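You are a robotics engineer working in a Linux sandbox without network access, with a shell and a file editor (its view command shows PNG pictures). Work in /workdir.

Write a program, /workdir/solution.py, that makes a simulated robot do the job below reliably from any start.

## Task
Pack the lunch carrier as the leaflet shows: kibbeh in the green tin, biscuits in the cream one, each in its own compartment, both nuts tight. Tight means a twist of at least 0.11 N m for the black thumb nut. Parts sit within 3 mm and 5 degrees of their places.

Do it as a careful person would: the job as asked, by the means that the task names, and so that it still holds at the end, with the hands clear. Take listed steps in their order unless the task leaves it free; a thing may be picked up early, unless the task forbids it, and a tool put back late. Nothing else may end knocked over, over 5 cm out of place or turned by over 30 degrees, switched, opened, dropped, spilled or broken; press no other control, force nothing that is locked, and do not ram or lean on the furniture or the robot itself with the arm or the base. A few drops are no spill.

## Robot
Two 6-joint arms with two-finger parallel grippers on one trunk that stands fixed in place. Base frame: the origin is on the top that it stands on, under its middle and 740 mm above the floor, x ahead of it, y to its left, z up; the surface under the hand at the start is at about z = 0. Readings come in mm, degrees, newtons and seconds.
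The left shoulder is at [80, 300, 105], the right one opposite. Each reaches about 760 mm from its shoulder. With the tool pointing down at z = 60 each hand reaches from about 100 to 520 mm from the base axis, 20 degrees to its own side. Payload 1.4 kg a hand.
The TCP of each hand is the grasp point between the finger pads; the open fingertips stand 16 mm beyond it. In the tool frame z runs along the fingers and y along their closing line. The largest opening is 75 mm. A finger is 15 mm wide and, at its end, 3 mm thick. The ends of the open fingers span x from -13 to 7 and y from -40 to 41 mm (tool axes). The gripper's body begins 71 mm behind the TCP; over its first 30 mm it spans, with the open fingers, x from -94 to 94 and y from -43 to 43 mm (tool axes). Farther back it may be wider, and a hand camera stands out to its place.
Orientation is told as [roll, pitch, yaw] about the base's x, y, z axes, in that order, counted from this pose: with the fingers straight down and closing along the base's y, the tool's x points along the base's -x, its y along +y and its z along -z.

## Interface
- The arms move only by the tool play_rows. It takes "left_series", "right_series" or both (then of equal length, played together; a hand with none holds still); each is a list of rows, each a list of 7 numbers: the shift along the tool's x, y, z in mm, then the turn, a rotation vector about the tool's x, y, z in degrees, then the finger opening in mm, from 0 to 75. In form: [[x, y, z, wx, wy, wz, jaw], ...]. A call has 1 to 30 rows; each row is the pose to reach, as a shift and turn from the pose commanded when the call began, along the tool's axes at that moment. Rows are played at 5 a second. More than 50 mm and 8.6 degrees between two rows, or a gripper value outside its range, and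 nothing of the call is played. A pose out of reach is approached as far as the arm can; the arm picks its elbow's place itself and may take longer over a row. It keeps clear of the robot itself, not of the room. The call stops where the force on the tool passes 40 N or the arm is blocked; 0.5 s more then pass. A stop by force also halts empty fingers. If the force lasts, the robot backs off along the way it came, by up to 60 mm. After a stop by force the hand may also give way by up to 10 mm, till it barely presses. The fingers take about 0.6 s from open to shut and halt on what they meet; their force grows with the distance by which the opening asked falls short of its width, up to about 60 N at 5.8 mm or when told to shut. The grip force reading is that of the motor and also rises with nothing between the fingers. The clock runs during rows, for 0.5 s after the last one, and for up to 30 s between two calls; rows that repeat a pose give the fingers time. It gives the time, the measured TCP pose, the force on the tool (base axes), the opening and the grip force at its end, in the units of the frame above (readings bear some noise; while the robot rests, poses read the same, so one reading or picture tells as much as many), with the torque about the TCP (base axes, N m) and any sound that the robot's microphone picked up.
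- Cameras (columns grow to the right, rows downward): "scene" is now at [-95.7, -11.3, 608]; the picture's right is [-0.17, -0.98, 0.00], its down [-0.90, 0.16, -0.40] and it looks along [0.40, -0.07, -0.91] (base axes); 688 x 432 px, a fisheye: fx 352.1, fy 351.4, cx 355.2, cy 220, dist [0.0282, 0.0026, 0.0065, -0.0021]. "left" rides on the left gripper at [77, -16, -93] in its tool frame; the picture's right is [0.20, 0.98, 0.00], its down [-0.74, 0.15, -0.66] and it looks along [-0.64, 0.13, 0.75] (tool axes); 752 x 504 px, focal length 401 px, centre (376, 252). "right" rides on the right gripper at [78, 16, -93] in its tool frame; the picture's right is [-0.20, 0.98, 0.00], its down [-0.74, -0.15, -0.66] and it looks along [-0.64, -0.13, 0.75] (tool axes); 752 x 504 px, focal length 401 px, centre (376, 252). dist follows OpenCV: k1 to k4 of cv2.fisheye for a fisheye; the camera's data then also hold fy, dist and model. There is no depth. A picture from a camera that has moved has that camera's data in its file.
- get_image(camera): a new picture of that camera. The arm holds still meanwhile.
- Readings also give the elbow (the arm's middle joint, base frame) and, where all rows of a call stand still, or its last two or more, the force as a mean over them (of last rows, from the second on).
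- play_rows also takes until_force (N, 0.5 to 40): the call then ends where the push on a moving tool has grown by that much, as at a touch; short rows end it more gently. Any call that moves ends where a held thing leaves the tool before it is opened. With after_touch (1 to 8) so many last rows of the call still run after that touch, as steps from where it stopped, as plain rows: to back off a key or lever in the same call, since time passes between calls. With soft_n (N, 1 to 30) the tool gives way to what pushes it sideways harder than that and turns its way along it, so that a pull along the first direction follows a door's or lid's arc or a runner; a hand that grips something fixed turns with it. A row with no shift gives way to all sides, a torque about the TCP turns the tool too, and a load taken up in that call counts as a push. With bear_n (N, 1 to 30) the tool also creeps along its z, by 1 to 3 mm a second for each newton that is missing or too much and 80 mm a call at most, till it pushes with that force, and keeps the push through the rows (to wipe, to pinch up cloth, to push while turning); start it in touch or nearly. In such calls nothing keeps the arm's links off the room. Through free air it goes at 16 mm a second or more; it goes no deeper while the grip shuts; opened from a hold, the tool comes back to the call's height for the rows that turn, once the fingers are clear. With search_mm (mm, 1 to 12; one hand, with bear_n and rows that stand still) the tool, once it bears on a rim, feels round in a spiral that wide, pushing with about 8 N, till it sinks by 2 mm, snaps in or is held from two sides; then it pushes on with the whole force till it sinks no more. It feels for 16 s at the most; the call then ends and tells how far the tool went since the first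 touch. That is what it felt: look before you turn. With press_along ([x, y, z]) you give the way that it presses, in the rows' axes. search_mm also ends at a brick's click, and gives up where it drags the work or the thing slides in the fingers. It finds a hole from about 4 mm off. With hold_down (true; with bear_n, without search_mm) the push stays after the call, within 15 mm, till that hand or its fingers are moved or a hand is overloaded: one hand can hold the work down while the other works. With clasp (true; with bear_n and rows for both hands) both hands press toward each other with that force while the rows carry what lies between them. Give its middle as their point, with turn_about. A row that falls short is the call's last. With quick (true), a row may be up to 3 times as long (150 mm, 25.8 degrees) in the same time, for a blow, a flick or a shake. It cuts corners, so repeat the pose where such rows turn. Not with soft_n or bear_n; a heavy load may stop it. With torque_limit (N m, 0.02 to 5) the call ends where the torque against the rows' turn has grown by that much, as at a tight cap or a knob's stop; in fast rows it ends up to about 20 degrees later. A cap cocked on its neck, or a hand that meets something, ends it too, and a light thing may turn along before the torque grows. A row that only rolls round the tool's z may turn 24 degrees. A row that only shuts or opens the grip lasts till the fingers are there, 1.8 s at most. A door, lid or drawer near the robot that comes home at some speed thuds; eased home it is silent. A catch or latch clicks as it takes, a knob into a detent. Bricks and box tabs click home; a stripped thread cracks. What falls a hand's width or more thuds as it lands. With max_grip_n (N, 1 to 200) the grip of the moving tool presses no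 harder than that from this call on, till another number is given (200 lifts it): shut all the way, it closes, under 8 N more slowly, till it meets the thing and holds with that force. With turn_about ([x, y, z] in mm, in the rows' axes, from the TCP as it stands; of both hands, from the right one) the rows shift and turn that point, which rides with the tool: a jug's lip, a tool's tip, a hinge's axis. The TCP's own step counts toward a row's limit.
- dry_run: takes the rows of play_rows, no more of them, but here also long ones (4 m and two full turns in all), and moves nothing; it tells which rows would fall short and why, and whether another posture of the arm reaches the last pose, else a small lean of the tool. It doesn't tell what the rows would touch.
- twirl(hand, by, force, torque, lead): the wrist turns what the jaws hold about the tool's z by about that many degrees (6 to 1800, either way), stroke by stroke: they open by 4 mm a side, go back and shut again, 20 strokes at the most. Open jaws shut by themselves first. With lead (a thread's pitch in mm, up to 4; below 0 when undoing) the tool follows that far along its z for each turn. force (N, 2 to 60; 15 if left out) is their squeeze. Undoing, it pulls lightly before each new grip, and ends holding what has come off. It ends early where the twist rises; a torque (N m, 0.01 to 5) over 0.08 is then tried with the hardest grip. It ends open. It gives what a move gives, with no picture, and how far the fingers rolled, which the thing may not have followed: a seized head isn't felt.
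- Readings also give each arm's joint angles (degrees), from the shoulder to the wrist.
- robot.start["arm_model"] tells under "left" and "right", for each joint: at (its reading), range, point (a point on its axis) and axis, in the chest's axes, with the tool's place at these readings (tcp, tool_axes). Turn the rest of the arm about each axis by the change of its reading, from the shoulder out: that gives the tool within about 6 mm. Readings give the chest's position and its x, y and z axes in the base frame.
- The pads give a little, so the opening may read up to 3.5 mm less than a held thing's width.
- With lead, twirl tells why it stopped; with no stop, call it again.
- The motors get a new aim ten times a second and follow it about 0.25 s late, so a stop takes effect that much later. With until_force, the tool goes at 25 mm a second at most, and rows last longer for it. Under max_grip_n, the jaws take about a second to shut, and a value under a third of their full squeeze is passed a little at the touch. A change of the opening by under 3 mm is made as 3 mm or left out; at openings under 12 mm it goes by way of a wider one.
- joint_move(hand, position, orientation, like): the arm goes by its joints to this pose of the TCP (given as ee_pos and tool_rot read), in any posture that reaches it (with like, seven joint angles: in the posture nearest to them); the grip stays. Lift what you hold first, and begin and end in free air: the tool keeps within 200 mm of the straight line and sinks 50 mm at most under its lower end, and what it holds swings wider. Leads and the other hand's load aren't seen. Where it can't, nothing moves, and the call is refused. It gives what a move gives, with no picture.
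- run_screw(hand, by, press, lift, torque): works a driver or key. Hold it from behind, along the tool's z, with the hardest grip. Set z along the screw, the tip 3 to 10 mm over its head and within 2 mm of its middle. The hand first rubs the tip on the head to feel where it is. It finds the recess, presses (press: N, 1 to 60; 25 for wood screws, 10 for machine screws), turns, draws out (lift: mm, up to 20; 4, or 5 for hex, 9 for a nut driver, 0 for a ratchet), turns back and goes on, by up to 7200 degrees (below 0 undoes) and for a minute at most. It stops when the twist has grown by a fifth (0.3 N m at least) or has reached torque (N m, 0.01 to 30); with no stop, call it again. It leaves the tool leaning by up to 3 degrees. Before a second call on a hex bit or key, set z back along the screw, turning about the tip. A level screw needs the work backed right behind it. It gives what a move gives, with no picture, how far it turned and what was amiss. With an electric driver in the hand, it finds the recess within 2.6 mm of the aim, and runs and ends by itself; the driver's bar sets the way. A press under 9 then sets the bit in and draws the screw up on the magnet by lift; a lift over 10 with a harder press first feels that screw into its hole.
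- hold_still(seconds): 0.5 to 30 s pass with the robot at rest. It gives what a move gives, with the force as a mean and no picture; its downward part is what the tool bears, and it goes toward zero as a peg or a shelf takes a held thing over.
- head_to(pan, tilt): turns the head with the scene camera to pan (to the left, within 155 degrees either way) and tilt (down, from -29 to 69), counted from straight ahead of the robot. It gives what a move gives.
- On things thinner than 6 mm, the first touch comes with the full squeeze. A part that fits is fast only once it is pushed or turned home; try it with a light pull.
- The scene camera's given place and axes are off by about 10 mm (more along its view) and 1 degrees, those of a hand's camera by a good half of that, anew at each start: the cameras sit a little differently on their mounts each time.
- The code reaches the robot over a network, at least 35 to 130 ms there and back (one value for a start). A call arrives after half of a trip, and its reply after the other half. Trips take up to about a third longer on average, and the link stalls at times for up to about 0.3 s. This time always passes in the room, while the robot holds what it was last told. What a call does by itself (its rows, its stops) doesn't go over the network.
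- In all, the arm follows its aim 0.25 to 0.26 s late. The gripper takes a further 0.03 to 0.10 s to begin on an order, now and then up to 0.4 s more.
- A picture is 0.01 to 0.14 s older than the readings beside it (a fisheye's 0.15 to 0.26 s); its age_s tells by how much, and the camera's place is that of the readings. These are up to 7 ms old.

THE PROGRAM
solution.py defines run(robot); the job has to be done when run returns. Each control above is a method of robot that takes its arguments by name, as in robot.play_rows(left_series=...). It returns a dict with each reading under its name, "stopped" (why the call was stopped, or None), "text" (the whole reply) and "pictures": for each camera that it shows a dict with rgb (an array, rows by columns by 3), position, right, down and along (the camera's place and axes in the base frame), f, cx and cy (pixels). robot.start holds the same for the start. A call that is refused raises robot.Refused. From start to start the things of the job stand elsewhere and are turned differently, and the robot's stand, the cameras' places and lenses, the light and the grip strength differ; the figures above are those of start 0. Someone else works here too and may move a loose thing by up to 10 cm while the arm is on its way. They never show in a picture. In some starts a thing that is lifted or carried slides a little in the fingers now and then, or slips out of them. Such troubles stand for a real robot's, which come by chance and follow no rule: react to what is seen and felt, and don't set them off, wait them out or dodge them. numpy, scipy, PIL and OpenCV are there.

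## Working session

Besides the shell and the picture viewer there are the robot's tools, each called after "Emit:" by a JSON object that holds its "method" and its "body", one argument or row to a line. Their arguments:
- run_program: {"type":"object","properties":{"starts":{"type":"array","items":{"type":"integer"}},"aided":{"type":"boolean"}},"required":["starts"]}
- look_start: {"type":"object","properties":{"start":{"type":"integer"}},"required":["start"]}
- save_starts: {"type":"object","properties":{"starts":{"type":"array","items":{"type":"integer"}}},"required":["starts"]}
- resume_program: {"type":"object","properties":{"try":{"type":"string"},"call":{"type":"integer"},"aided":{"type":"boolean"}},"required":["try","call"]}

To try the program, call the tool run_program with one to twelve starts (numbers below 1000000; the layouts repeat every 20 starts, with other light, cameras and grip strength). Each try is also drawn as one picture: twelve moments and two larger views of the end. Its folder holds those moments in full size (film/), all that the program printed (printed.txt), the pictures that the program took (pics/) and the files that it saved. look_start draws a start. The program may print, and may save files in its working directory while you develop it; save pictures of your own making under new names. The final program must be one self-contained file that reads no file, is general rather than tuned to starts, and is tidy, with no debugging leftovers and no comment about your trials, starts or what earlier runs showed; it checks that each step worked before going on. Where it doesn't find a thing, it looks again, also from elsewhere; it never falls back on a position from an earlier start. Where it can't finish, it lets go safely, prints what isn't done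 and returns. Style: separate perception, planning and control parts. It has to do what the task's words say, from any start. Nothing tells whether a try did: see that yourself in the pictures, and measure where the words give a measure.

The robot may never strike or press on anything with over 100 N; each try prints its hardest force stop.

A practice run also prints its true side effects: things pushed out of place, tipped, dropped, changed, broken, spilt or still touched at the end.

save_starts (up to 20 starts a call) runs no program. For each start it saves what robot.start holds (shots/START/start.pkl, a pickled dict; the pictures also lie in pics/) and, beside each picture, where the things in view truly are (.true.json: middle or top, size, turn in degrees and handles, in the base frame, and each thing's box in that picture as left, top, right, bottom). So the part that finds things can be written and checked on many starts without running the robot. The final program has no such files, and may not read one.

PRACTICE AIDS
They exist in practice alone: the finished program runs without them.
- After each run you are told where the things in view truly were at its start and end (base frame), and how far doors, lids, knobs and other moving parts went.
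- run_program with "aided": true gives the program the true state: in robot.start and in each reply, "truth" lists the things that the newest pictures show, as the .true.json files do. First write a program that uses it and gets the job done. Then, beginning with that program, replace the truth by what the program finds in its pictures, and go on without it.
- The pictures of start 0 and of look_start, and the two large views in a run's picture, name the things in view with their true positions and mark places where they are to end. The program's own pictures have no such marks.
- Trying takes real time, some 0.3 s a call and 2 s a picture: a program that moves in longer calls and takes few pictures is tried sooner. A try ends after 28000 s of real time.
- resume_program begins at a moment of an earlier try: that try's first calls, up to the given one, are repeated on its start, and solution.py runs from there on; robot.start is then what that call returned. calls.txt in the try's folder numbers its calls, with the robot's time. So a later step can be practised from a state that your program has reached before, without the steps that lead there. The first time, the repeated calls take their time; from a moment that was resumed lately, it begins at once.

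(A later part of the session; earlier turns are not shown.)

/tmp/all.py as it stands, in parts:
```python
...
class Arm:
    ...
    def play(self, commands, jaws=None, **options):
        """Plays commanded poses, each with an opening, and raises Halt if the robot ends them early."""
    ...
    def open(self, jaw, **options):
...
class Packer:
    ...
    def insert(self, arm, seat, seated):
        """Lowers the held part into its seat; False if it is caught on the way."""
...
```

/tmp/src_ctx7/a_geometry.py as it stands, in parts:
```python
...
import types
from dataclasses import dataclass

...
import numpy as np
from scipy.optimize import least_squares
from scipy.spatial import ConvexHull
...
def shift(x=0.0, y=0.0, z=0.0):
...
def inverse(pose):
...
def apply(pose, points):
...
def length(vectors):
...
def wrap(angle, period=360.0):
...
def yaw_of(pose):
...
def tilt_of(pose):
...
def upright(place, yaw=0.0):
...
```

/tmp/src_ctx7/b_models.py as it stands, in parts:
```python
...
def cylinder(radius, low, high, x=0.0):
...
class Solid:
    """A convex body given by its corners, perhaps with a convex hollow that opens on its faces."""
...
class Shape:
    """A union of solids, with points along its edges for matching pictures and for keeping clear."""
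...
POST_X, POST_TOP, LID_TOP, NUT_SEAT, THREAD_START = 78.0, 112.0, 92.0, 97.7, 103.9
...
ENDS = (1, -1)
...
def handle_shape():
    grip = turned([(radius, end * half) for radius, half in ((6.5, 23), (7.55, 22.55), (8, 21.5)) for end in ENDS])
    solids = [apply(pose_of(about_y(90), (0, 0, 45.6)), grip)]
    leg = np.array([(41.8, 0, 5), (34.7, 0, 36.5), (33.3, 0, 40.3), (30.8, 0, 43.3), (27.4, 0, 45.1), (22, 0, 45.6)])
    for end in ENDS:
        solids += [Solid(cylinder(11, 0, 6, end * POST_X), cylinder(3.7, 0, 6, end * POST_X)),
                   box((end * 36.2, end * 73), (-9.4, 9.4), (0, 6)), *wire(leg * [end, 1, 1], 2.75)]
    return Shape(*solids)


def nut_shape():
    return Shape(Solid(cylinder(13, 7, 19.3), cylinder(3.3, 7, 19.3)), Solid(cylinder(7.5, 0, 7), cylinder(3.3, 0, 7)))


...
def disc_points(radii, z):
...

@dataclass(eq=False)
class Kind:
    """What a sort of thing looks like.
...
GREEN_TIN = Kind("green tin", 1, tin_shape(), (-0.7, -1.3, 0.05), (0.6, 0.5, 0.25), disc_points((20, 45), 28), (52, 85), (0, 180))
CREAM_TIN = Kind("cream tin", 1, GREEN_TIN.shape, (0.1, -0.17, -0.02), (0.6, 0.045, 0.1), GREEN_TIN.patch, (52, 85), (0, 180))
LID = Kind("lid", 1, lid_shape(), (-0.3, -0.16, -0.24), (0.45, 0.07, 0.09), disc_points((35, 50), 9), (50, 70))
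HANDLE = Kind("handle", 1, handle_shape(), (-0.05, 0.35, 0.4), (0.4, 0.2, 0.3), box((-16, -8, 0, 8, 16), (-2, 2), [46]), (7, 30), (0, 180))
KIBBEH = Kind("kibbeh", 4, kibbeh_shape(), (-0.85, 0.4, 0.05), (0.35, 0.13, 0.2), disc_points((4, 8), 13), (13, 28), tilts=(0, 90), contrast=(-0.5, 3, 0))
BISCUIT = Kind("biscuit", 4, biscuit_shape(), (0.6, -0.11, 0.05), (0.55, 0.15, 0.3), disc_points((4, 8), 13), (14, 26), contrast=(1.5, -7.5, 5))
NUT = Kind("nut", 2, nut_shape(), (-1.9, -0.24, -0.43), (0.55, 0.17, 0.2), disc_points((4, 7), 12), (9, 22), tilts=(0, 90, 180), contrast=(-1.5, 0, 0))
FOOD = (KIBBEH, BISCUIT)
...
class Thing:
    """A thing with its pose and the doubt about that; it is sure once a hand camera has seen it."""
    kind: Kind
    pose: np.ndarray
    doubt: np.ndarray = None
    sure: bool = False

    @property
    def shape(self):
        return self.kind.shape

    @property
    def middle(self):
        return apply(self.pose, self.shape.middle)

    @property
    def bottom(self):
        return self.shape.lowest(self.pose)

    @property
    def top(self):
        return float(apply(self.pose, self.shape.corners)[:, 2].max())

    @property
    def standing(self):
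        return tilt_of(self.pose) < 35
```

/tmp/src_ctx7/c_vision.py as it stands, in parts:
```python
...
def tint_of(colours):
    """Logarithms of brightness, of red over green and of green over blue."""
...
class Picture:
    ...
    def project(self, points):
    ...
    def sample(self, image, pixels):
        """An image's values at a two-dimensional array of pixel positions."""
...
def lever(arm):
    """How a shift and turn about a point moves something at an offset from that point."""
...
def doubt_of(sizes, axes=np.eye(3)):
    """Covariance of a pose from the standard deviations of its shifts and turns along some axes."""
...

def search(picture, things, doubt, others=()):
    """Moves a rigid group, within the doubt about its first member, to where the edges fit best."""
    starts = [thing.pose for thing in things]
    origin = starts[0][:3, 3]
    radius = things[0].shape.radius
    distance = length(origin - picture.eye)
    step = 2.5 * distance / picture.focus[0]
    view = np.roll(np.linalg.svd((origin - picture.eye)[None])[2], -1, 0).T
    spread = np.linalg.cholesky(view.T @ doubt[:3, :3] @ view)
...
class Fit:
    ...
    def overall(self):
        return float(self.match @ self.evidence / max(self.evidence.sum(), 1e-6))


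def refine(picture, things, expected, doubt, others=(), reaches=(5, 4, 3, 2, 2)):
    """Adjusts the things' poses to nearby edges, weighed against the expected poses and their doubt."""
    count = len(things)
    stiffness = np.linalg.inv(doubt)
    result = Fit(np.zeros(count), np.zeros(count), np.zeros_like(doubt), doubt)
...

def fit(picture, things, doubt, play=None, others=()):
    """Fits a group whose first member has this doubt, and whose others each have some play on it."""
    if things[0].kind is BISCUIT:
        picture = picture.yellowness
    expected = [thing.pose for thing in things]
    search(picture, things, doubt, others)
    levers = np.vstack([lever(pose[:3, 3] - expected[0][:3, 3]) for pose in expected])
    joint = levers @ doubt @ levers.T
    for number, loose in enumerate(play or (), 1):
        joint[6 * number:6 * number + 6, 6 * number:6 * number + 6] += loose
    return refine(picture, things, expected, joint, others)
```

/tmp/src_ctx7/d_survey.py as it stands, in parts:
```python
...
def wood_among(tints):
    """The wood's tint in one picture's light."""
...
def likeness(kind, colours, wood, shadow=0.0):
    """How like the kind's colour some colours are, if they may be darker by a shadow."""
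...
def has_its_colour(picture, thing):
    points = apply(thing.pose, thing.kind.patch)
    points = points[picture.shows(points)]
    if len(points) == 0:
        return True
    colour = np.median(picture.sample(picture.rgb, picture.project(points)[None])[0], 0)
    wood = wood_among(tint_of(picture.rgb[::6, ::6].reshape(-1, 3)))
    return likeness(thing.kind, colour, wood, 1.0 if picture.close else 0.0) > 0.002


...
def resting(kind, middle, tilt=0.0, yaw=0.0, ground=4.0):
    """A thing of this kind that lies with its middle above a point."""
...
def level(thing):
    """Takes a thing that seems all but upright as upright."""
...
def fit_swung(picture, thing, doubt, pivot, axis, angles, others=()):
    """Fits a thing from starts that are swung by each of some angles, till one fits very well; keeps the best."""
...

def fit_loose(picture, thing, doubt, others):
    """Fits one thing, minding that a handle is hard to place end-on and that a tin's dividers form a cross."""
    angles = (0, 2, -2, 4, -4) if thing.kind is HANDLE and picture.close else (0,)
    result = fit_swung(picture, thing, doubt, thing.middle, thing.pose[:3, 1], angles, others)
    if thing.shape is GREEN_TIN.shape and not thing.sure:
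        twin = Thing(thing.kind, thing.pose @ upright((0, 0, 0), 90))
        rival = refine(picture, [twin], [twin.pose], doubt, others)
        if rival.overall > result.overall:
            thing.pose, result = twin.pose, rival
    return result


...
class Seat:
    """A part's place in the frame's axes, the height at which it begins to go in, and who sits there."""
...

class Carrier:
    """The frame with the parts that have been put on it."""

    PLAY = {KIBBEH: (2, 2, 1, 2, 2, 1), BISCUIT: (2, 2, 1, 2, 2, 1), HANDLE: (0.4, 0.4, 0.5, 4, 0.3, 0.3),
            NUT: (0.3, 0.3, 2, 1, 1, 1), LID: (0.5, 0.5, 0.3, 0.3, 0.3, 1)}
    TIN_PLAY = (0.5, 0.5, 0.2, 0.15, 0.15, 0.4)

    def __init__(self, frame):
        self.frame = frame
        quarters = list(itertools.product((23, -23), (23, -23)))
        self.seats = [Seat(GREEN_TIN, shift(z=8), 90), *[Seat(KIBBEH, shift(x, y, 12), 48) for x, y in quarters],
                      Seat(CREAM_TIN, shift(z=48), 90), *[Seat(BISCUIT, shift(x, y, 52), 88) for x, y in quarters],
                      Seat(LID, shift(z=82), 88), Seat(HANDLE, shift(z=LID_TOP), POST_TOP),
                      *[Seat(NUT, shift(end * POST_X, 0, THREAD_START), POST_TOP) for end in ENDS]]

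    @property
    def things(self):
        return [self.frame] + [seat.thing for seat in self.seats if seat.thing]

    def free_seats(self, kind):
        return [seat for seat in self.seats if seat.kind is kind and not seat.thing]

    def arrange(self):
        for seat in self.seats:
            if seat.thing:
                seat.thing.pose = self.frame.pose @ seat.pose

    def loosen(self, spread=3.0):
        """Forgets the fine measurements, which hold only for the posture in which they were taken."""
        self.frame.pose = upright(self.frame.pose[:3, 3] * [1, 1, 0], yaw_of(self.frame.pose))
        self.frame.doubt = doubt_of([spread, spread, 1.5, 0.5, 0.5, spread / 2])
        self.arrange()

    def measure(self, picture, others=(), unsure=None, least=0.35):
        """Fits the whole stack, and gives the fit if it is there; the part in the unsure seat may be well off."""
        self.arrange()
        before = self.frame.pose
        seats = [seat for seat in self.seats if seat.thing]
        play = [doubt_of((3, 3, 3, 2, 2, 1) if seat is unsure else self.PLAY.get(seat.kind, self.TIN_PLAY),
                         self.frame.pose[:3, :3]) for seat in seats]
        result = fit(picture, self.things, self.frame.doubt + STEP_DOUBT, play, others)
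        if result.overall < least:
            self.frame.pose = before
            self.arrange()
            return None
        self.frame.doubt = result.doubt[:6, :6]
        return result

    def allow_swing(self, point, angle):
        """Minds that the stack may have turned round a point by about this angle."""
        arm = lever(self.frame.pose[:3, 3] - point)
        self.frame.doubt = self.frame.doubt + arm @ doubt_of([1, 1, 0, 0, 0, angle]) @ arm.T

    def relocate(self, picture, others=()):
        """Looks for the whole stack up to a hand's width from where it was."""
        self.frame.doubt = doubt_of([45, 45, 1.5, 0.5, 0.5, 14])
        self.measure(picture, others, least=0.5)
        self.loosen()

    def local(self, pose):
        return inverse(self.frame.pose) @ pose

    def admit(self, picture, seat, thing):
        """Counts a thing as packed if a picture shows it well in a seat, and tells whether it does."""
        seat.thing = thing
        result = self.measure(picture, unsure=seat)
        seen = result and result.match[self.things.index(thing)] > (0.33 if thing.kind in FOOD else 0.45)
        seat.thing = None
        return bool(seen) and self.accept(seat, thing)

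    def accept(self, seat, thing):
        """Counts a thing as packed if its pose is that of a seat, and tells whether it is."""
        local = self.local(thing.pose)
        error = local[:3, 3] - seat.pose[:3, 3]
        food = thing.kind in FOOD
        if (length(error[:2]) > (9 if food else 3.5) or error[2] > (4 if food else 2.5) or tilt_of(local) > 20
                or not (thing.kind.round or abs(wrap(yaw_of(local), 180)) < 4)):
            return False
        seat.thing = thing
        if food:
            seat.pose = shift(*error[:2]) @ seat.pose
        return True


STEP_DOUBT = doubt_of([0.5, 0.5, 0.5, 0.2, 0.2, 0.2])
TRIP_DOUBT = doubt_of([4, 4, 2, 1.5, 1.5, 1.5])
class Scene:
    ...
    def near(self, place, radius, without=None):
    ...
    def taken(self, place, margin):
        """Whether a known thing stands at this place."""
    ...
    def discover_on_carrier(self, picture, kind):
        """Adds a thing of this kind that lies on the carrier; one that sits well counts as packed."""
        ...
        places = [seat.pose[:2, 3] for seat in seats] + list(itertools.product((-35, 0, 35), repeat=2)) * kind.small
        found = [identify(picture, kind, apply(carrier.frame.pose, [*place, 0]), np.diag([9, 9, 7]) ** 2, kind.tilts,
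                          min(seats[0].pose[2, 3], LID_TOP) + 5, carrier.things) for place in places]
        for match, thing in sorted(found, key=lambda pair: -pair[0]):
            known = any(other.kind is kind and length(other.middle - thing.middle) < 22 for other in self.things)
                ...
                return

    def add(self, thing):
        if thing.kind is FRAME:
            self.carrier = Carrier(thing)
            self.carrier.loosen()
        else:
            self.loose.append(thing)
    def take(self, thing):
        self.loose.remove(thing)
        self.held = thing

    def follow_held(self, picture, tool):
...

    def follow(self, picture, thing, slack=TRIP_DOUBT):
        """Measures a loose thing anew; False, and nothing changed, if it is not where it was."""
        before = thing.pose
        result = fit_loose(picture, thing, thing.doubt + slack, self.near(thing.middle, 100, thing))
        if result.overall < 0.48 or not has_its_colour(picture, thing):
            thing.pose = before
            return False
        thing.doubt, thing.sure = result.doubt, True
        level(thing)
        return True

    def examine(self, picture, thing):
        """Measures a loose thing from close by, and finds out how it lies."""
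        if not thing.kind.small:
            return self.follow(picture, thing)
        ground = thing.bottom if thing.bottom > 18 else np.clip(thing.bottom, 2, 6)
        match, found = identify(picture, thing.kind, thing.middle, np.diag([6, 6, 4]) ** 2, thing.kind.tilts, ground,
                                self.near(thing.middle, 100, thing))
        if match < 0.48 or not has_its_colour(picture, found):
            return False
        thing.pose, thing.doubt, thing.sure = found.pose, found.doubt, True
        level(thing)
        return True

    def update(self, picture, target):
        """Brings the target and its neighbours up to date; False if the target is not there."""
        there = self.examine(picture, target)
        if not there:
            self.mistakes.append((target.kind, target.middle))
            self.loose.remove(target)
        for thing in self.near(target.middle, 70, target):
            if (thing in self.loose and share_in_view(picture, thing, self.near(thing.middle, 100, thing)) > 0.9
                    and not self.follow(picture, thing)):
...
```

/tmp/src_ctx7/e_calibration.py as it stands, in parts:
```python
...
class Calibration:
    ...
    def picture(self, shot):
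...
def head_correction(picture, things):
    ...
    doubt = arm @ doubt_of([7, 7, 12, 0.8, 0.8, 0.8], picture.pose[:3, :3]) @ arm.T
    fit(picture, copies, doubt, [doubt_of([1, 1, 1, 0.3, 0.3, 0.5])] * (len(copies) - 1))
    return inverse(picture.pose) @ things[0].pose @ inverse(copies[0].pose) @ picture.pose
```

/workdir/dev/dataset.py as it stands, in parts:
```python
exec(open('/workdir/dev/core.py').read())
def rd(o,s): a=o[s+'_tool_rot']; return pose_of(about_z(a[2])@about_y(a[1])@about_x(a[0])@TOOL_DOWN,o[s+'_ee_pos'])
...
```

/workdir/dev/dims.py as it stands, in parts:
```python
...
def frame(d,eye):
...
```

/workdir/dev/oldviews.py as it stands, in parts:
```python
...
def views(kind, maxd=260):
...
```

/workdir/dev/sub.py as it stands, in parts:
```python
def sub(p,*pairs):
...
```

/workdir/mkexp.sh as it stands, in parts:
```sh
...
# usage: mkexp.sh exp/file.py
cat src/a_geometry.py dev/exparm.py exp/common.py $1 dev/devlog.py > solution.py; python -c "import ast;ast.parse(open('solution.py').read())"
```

```bash
cd /workdir; cat > /tmp/e1.py <<'E'
import sys; sys.path.insert(0,'/workdir/dev')
from sub import sub
sub('src/a_geometry.py','from scipy.optimize import','from scipy.linalg import block_diag\nfrom scipy.optimize import')
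sub('src/b_models.py',
 'cylinder(3.7, 0, 6, end * POST_X)','cylinder(4.1, 0, 6, end * POST_X)',
 'Shape(Solid(cylinder(13, 7, 19.3), cylinder(3.3, 7, 19.3)), Solid(cylinder(7.5, 0, 7), cylinder(3.3, 0, 7)))',
 'Shape(Solid(cylinder(12.8, 7, 19), cylinder(3.3, 7, 19)), Solid(cylinder(7.4, 0, 7), cylinder(3.3, 0, 7)))',
 'disc_points((4, 8), 13), (13, 28), tilts=(0, 90),','disc_points((4, 10), 13), (13, 28), tilts=(0, 57, 90),',
 '(9, 22), tilts=(0, 90, 180),','(9, 22), tuple(range(0, 360, 6)), tilts=(0, 90, 180),',
 'from dataclasses' if False else '''    """A thing with its pose and the doubt about that; it is sure once a hand camera has seen it."""''',
 '''    """A thing with its pose and the doubt about that; it is sure once a hand camera has seen it.

    views are the last pictures from which it was judged how the thing lies.
    """''',
 '''    sure: bool = False
''','''    sure: bool = False
    views: tuple = ()
''')
sub('src/c_vision.py',
 '''def search(picture, things, doubt, others=()):''',
 '''def joint_doubt(things, common, plays):
    """The doubt about a group that moves as its first member does, and whose others have some play besides."""
    levers = np.vstack([lever(thing.pose[:3, 3] - things[0].pose[:3, 3]) for thing in things])
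    return levers @ common @ levers.T + block_diag(np.zeros((6, 6)), *plays)


def search(picture, things, doubt, others=()):''',
 '''        return float(self.match @ self.evidence / max(self.evidence.sum(), 1e-6))
''','''        return float(self.match @ self.evidence / max(self.evidence.sum(), 1e-6))

    @property
    def support(self):
        """Grows with each edge that is found and falls with each that is not; hidden ones count for nothing."""
        return float((self.match - 0.4) @ self.evidence)
''',
 '''def fit(picture, things, doubt, play=None, others=()):
    """Fits a group whose first member has this doubt, and whose others each have some play on it."""''',
 '''def fit(picture, things, doubt, others=()):
    """Fits a group of things, whose poses have this joint doubt."""''',
 '''    search(picture, things, doubt, others)
    levers = np.vstack([lever(pose[:3, 3] - expected[0][:3, 3]) for pose in expected])
    joint = levers @ doubt @ levers.T
    for number, loose in enumerate(play or (), 1):
        joint[6 * number:6 * number + 6, 6 * number:6 * number + 6] += loose
    return refine(picture, things, expected, joint, others)''',
 '''    search(picture, things, doubt[:6, :6], others)
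    return refine(picture, things, expected, doubt, others)''')
sub('src/e_calibration.py',
 'fit(picture, copies, doubt, [doubt_of([1, 1, 1, 0.3, 0.3, 0.5])] * (len(copies) - 1))',
 'fit(picture, copies, joint_doubt(copies, doubt, [doubt_of([1, 1, 1, 0.3, 0.3, 0.5])] * (len(copies) - 1)))')
s=open('/workdir/src/d_survey.py').read()
a=s.index('class Carrier:'); b=s.index('STEP_DOUBT = ')
new='''class Carrier:
    """The frame with the parts that have been put on it; each has some play, as shifts and turns, in its seat."""

    PLAY = {GREEN_TIN: (0.6, 0.6, 0.2, 0.15, 0.15, 0.4), CREAM_TIN: (0.6, 0.6, 0.3, 0.2, 0.2, 0.4),
            KIBBEH: (2, 2, 1, 2, 2, 1), BISCUIT: (2, 2, 1, 2, 2, 1), LID: (1.1, 1.1, 0.7, 0.5, 0.5, 1),
            HANDLE: (0.7, 0.7, 1.2, 4, 0.6, 0.5), NUT: (0.3, 0.3, 0.7, 1, 1, 1)}

    def __init__(self, frame):
        self.frame = frame
        quarters = list(itertools.product((23, -23), (23, -23)))
        self.seats = [Seat(GREEN_TIN, shift(z=8), 90), *[Seat(KIBBEH, shift(x, y, 12), 48) for x, y in quarters],
                      Seat(CREAM_TIN, shift(z=48), 90), *[Seat(BISCUIT, shift(x, y, 52), 88) for x, y in quarters],
                      Seat(LID, shift(z=82), 88), Seat(HANDLE, shift(z=LID_TOP), POST_TOP),
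                      *[Seat(NUT, shift(end * POST_X, 0, THREAD_START), POST_TOP) for end in ENDS]]
        self.doubt = None
        self.loosen()

    @property
    def things(self):
        return [self.frame] + [seat.thing for seat in self.seats if seat.thing]

    def free_seats(self, kind):
        return [seat for seat in self.seats if seat.kind is kind and not seat.thing]

    def spread(self, common, share=1.0):
        """The joint doubt from one about the whole stack and from a share of each part's play."""
        return joint_doubt(self.things, common, [doubt_of(share * np.array(self.PLAY[thing.kind]), self.frame.pose[:3, :3])
                                                 for thing in self.things[1:]])

    def arrange(self, doubt):
        """Takes all parts to be in the middle of their seats, on a frame that has this doubt."""
        for seat in self.seats:
            if seat.thing:
                seat.thing.pose = self.frame.pose @ seat.pose
        self.doubt = self.spread(doubt)

    def loosen(self, spread=3.0, swing=1.5):
        """Forgets the fine measurements, which hold only for the posture in which they were taken."""
        self.frame.pose = upright(self.frame.pose[:3, 3] * [1, 1, 0], yaw_of(self.frame.pose))
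        self.arrange(doubt_of([spread, spread, 1.5, 0.5, 0.5, swing]))

    def allow_swing(self, point, angle):
        """Minds that the stack may have turned round a point by about this angle."""
        arm = lever(self.frame.pose[:3, 3] - point)
        self.doubt = self.doubt + self.spread(arm @ doubt_of([1, 1, 0, 0, 0, angle]) @ arm.T, 0.0)

    def measure(self, picture, others=(), least=0.35):
        """Fits the whole stack, and gives the fit if it is there."""
        before = [thing.pose for thing in self.things]
        result = fit(picture, self.things, self.doubt + self.spread(STEP_DOUBT, 0.2), others)
        if result.overall < least:
            for thing, pose in zip(self.things, before):
                thing.pose = pose
            return None
        self.doubt = result.doubt
        return result

    def relocate(self, picture):
        """Finds the stack anew, where it was or else up to a hand's width from there."""
        for spread in (5, 45):
            self.loosen(spread, 14)
            if self.measure(picture, least=0.5):
                break
        self.loosen()

    def local(self, pose):
        return inverse(self.frame.pose) @ pose

    def admit(self, picture, seat, thing):
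        """Counts a thing as packed if a picture shows it well in a seat, and tells whether it does."""
        seat.thing = thing
        number = self.things.index(thing)
        self.arrange(self.doubt[:6, :6])
        part = slice(6 * number, 6 * number + 6)
        self.doubt[part, part] += doubt_of([0, 0, 2, 0, 0, 0] if seat.entry == POST_TOP else [3, 3, 3, 2, 2, 1])
        result = self.measure(picture)
        seen = result and result.match[number] > (0.33 if thing.kind in FOOD else 0.45)
        seat.thing = None
        accepted = bool(seen) and self.accept(seat, thing)
        self.loosen()
        return accepted

    def accept(self, seat, thing):
        """Counts a thing as packed if its pose is that of a seat, and tells whether it is."""
        local = self.local(thing.pose)
        error = local[:3, 3] - seat.pose[:3, 3]
        food = thing.kind in FOOD
        if (length(error[:2]) > (9 if food else 3.5) or error[2] > (4 if food or seat.entry == POST_TOP else 2.5)
                or tilt_of(local) > 20 or not (thing.kind.round or abs(wrap(yaw_of(local), 180)) < 4)):
            return False
        seat.thing = thing
        if food:
            seat.pose = shift(*error[:2]) @ seat.pose
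        return True


'''
s=s[:a]+new+s[b:]
a=s.index('    def follow(self, picture, thing, slack'); b=s.index('    def update(self, picture, target)')
new='''    def follow(self, picture, thing, slack=TRIP_DOUBT):
        """Measures a loose thing anew; False, and nothing changed, if it is not where it was."""
        others = self.near(thing.middle, 100, thing)
        return self.adopt(picture, thing, *refit(picture, thing, thing.doubt + slack, others))

    def examine(self, picture, thing, slack=TRIP_DOUBT):
        """Like follow, but also finds out how a small thing lies, by what fits this and its last views best."""
        others = self.near(thing.middle, 100, thing)
        match, former = refit(picture, thing, thing.doubt + slack, others)
        if not thing.kind.small or (match > 0.8 and thing.standing):
            return self.adopt(picture, thing, match, former)
        ground = thing.bottom if thing.bottom > 24 else np.clip(thing.bottom, 2, 6)
        found = [(match + 0.03, former)] + [identify(picture, thing.kind, thing.middle, np.diag([6, 6, 3]) ** 2, tilt, ground, others)
                                            for tilt in thing.kind.tilts]

        def merit(pair):
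            earlier = [refit(view, pair[1], doubt_of([5, 5, 3, 2, 2, 3]), others)[0] for view in thing.views]
            return np.mean([pair[0], *earlier]) - 0.04 * (not pair[1].standing)

        best = max(found, key=merit)
        thing.views = (*thing.views[-2:], picture)
        return self.adopt(picture, thing, *best)

    @staticmethod
    def adopt(picture, thing, match, found):
        if match < 0.48 or not has_its_colour(picture, found):
            return False
        thing.pose, thing.doubt, thing.sure = found.pose, found.doubt, True
        level(thing)
        return True

'''
s=s[:a]+new+s[b:]
a=s.index('def fit_loose('); b=s.index('@dataclass(eq=False)\nclass Seat')
new='''def refit(picture, thing, doubt, others):
    """The match and the fitted copy of one thing; a handle is hard to place end-on, and a tin's dividers form a cross."""
    found = Thing(thing.kind, thing.pose)
    angles = (0, 2, -2, 4, -4) if thing.kind is HANDLE and picture.close else (0,)
    result = fit_swung(picture, found, doubt, thing.middle, thing.pose[:3, 1], angles, others)
    if thing.shape is GREEN_TIN.shape:
        twin = Thing(thing.kind, found.pose @ upright((0, 0, 0), 90))
        rival = refine(picture, [twin], [twin.pose], doubt, others)
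        if rival.support > result.support + 5 * thing.sure:
            found, result = twin, rival
    found.doubt = result.doubt
    return result.overall * (result.evidence[0] > 3), found


def identify(picture, kind, middle, spread, tilt=0, ground=4.0, others=()):
    """The match and the fit of a kind that lies with a tilt about a place; spread is that place's covariance."""
    doubt = doubt_of([0, 0, 0, 2, 2, 72.0 if 0 < tilt < 180 else 1.0 if kind.round else 36.0])
    doubt[:3, :3] = spread
    return refit(picture, resting(kind, middle, tilt, ground=ground), doubt, others)


'''
s=s[:a]+new+s[b:]
open('/workdir/src/d_survey.py','w').write(s)
sub('src/d_survey.py',
 '''        found = [identify(picture, kind, apply(carrier.frame.pose, [*place, 0]), np.diag([9, 9, 7]) ** 2, kind.tilts,
                          min(seats[0].pose[2, 3], LID_TOP) + 5, carrier.things) for place in places]
        for match, thing in sorted(found, key=lambda pair: -pair[0]):''',
 '''        found = [identify(picture, kind, apply(carrier.frame.pose, [*place, 0]), np.diag([9, 9, 7]) ** 2, tilt,
                          min(seats[0].pose[2, 3], LID_TOP) + 5, carrier.things) for place in places for tilt in kind.tilts]
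        for match, thing in sorted(found, key=lambda pair: -pair[0] - 0.06 * pair[1].standing):''',
 '''            self.carrier = Carrier(thing)
            self.carrier.loosen()
''','''            self.carrier = Carrier(thing)
''',
 '''        self.loose.remove(thing)
        self.held = thing
''','''        self.loose.remove(thing)
        self.held, thing.views = thing, ()
''',
 '''    colour = np.median(picture.sample(picture.rgb, picture.project(points)[None])[0], 0)
    wood = wood_among(tint_of(picture.rgb[::6, ::6].reshape(-1, 3)))
    return likeness(thing.kind, colour, wood, 1.0 if picture.close else 0.0) > 0.002''',
 '''    colour = np.median(picture.sample(picture.rgb, picture.project(points)[None])[0], 0)
    wood = wood_among(tint_of(picture.rgb[::6, ::6].reshape(-1, 3)))
    return likeness(thing.kind, colour, wood, 1.0 if picture.close else 0.0) > 0.002''')
E
python /tmp/e1.py; grep -n "fit_loose\|\.arrange\|frame\.doubt\|relocate\|unsure=" src/*.py | grep -v "^src/d_survey"; cat dev/dataset.py
```

```text
src/h_job.py:68:            carrier.relocate(picture)
exec(open('/workdir/dev/core.py').read())
def rd(o,s): a=o[s+'_tool_rot']; return pose_of(about_z(a[2])@about_y(a[1])@about_x(a[0])@TOOL_DOWN,o[s+'_ee_pos'])
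def blockers(o):
    out=[(MAST,np.eye(4)),(STANDS,np.eye(4))]
    for s in SIDES:
        k=Kinematics(s); T=rd(o,s); out+=[(arm_shape(k,k.solve(T)),np.eye(4)),(HAND,T),(finger_shape(75),T)]
    return out
TN={'frame':'frame','green tin':'enamel','cream tin':'enamel','lid':'lid','handle':'handle','kibbeh':'kibbeh','biscuit':'biscuit','nut':'nut'}
def truth_of(kind,tr,pic=None):
    ts=[t for t in tr if TN[kind.name] in t['name']]
    if 'tin' in kind.name:
        ts=sorted(ts,key=lambda t:t['centre'][0])
        if len(ts)==2: ts=[ts[kind.name!='green tin']]
        elif ts: ts=ts if (ts[0]['centre'][0]<330)==(kind.name=='green tin') else []
    return ts
def start_pics(ids):
    for s in ids:
        st=pickle.load(open(f'/workdir/shots/{s}/start.pkl','rb')); yield s,Picture(st['pictures']['scene'],None,blockers(st)),json.load(open(f'/workdir/shots/{s}/pics/000_scene.true.json'))['things']
```

```bash
cd /workdir && wc -l src/*.py && cat mk.sh
```

```text
   185 src/a_geometry.py
   299 src/b_models.py
   232 src/c_vision.py
   425 src/d_survey.py
   160 src/e_calibration.py
   366 src/f_planning.py
   181 src/g_control.py
   513 src/h_job.py
  2361 total
#!/bin/bash
# usage: mk.sh [exp/file.py]  -> solution.py with the development tail;  mk.sh final -> without
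if [ "$1" = final ]; then cat src/*.py > solution.py; else cat src/*.py dev/tail.py $1 > solution.py; fi
python -c "import ast;ast.parse(open('solution.py').read())"; python -m pyflakes solution.py 2>/dev/null | head
```

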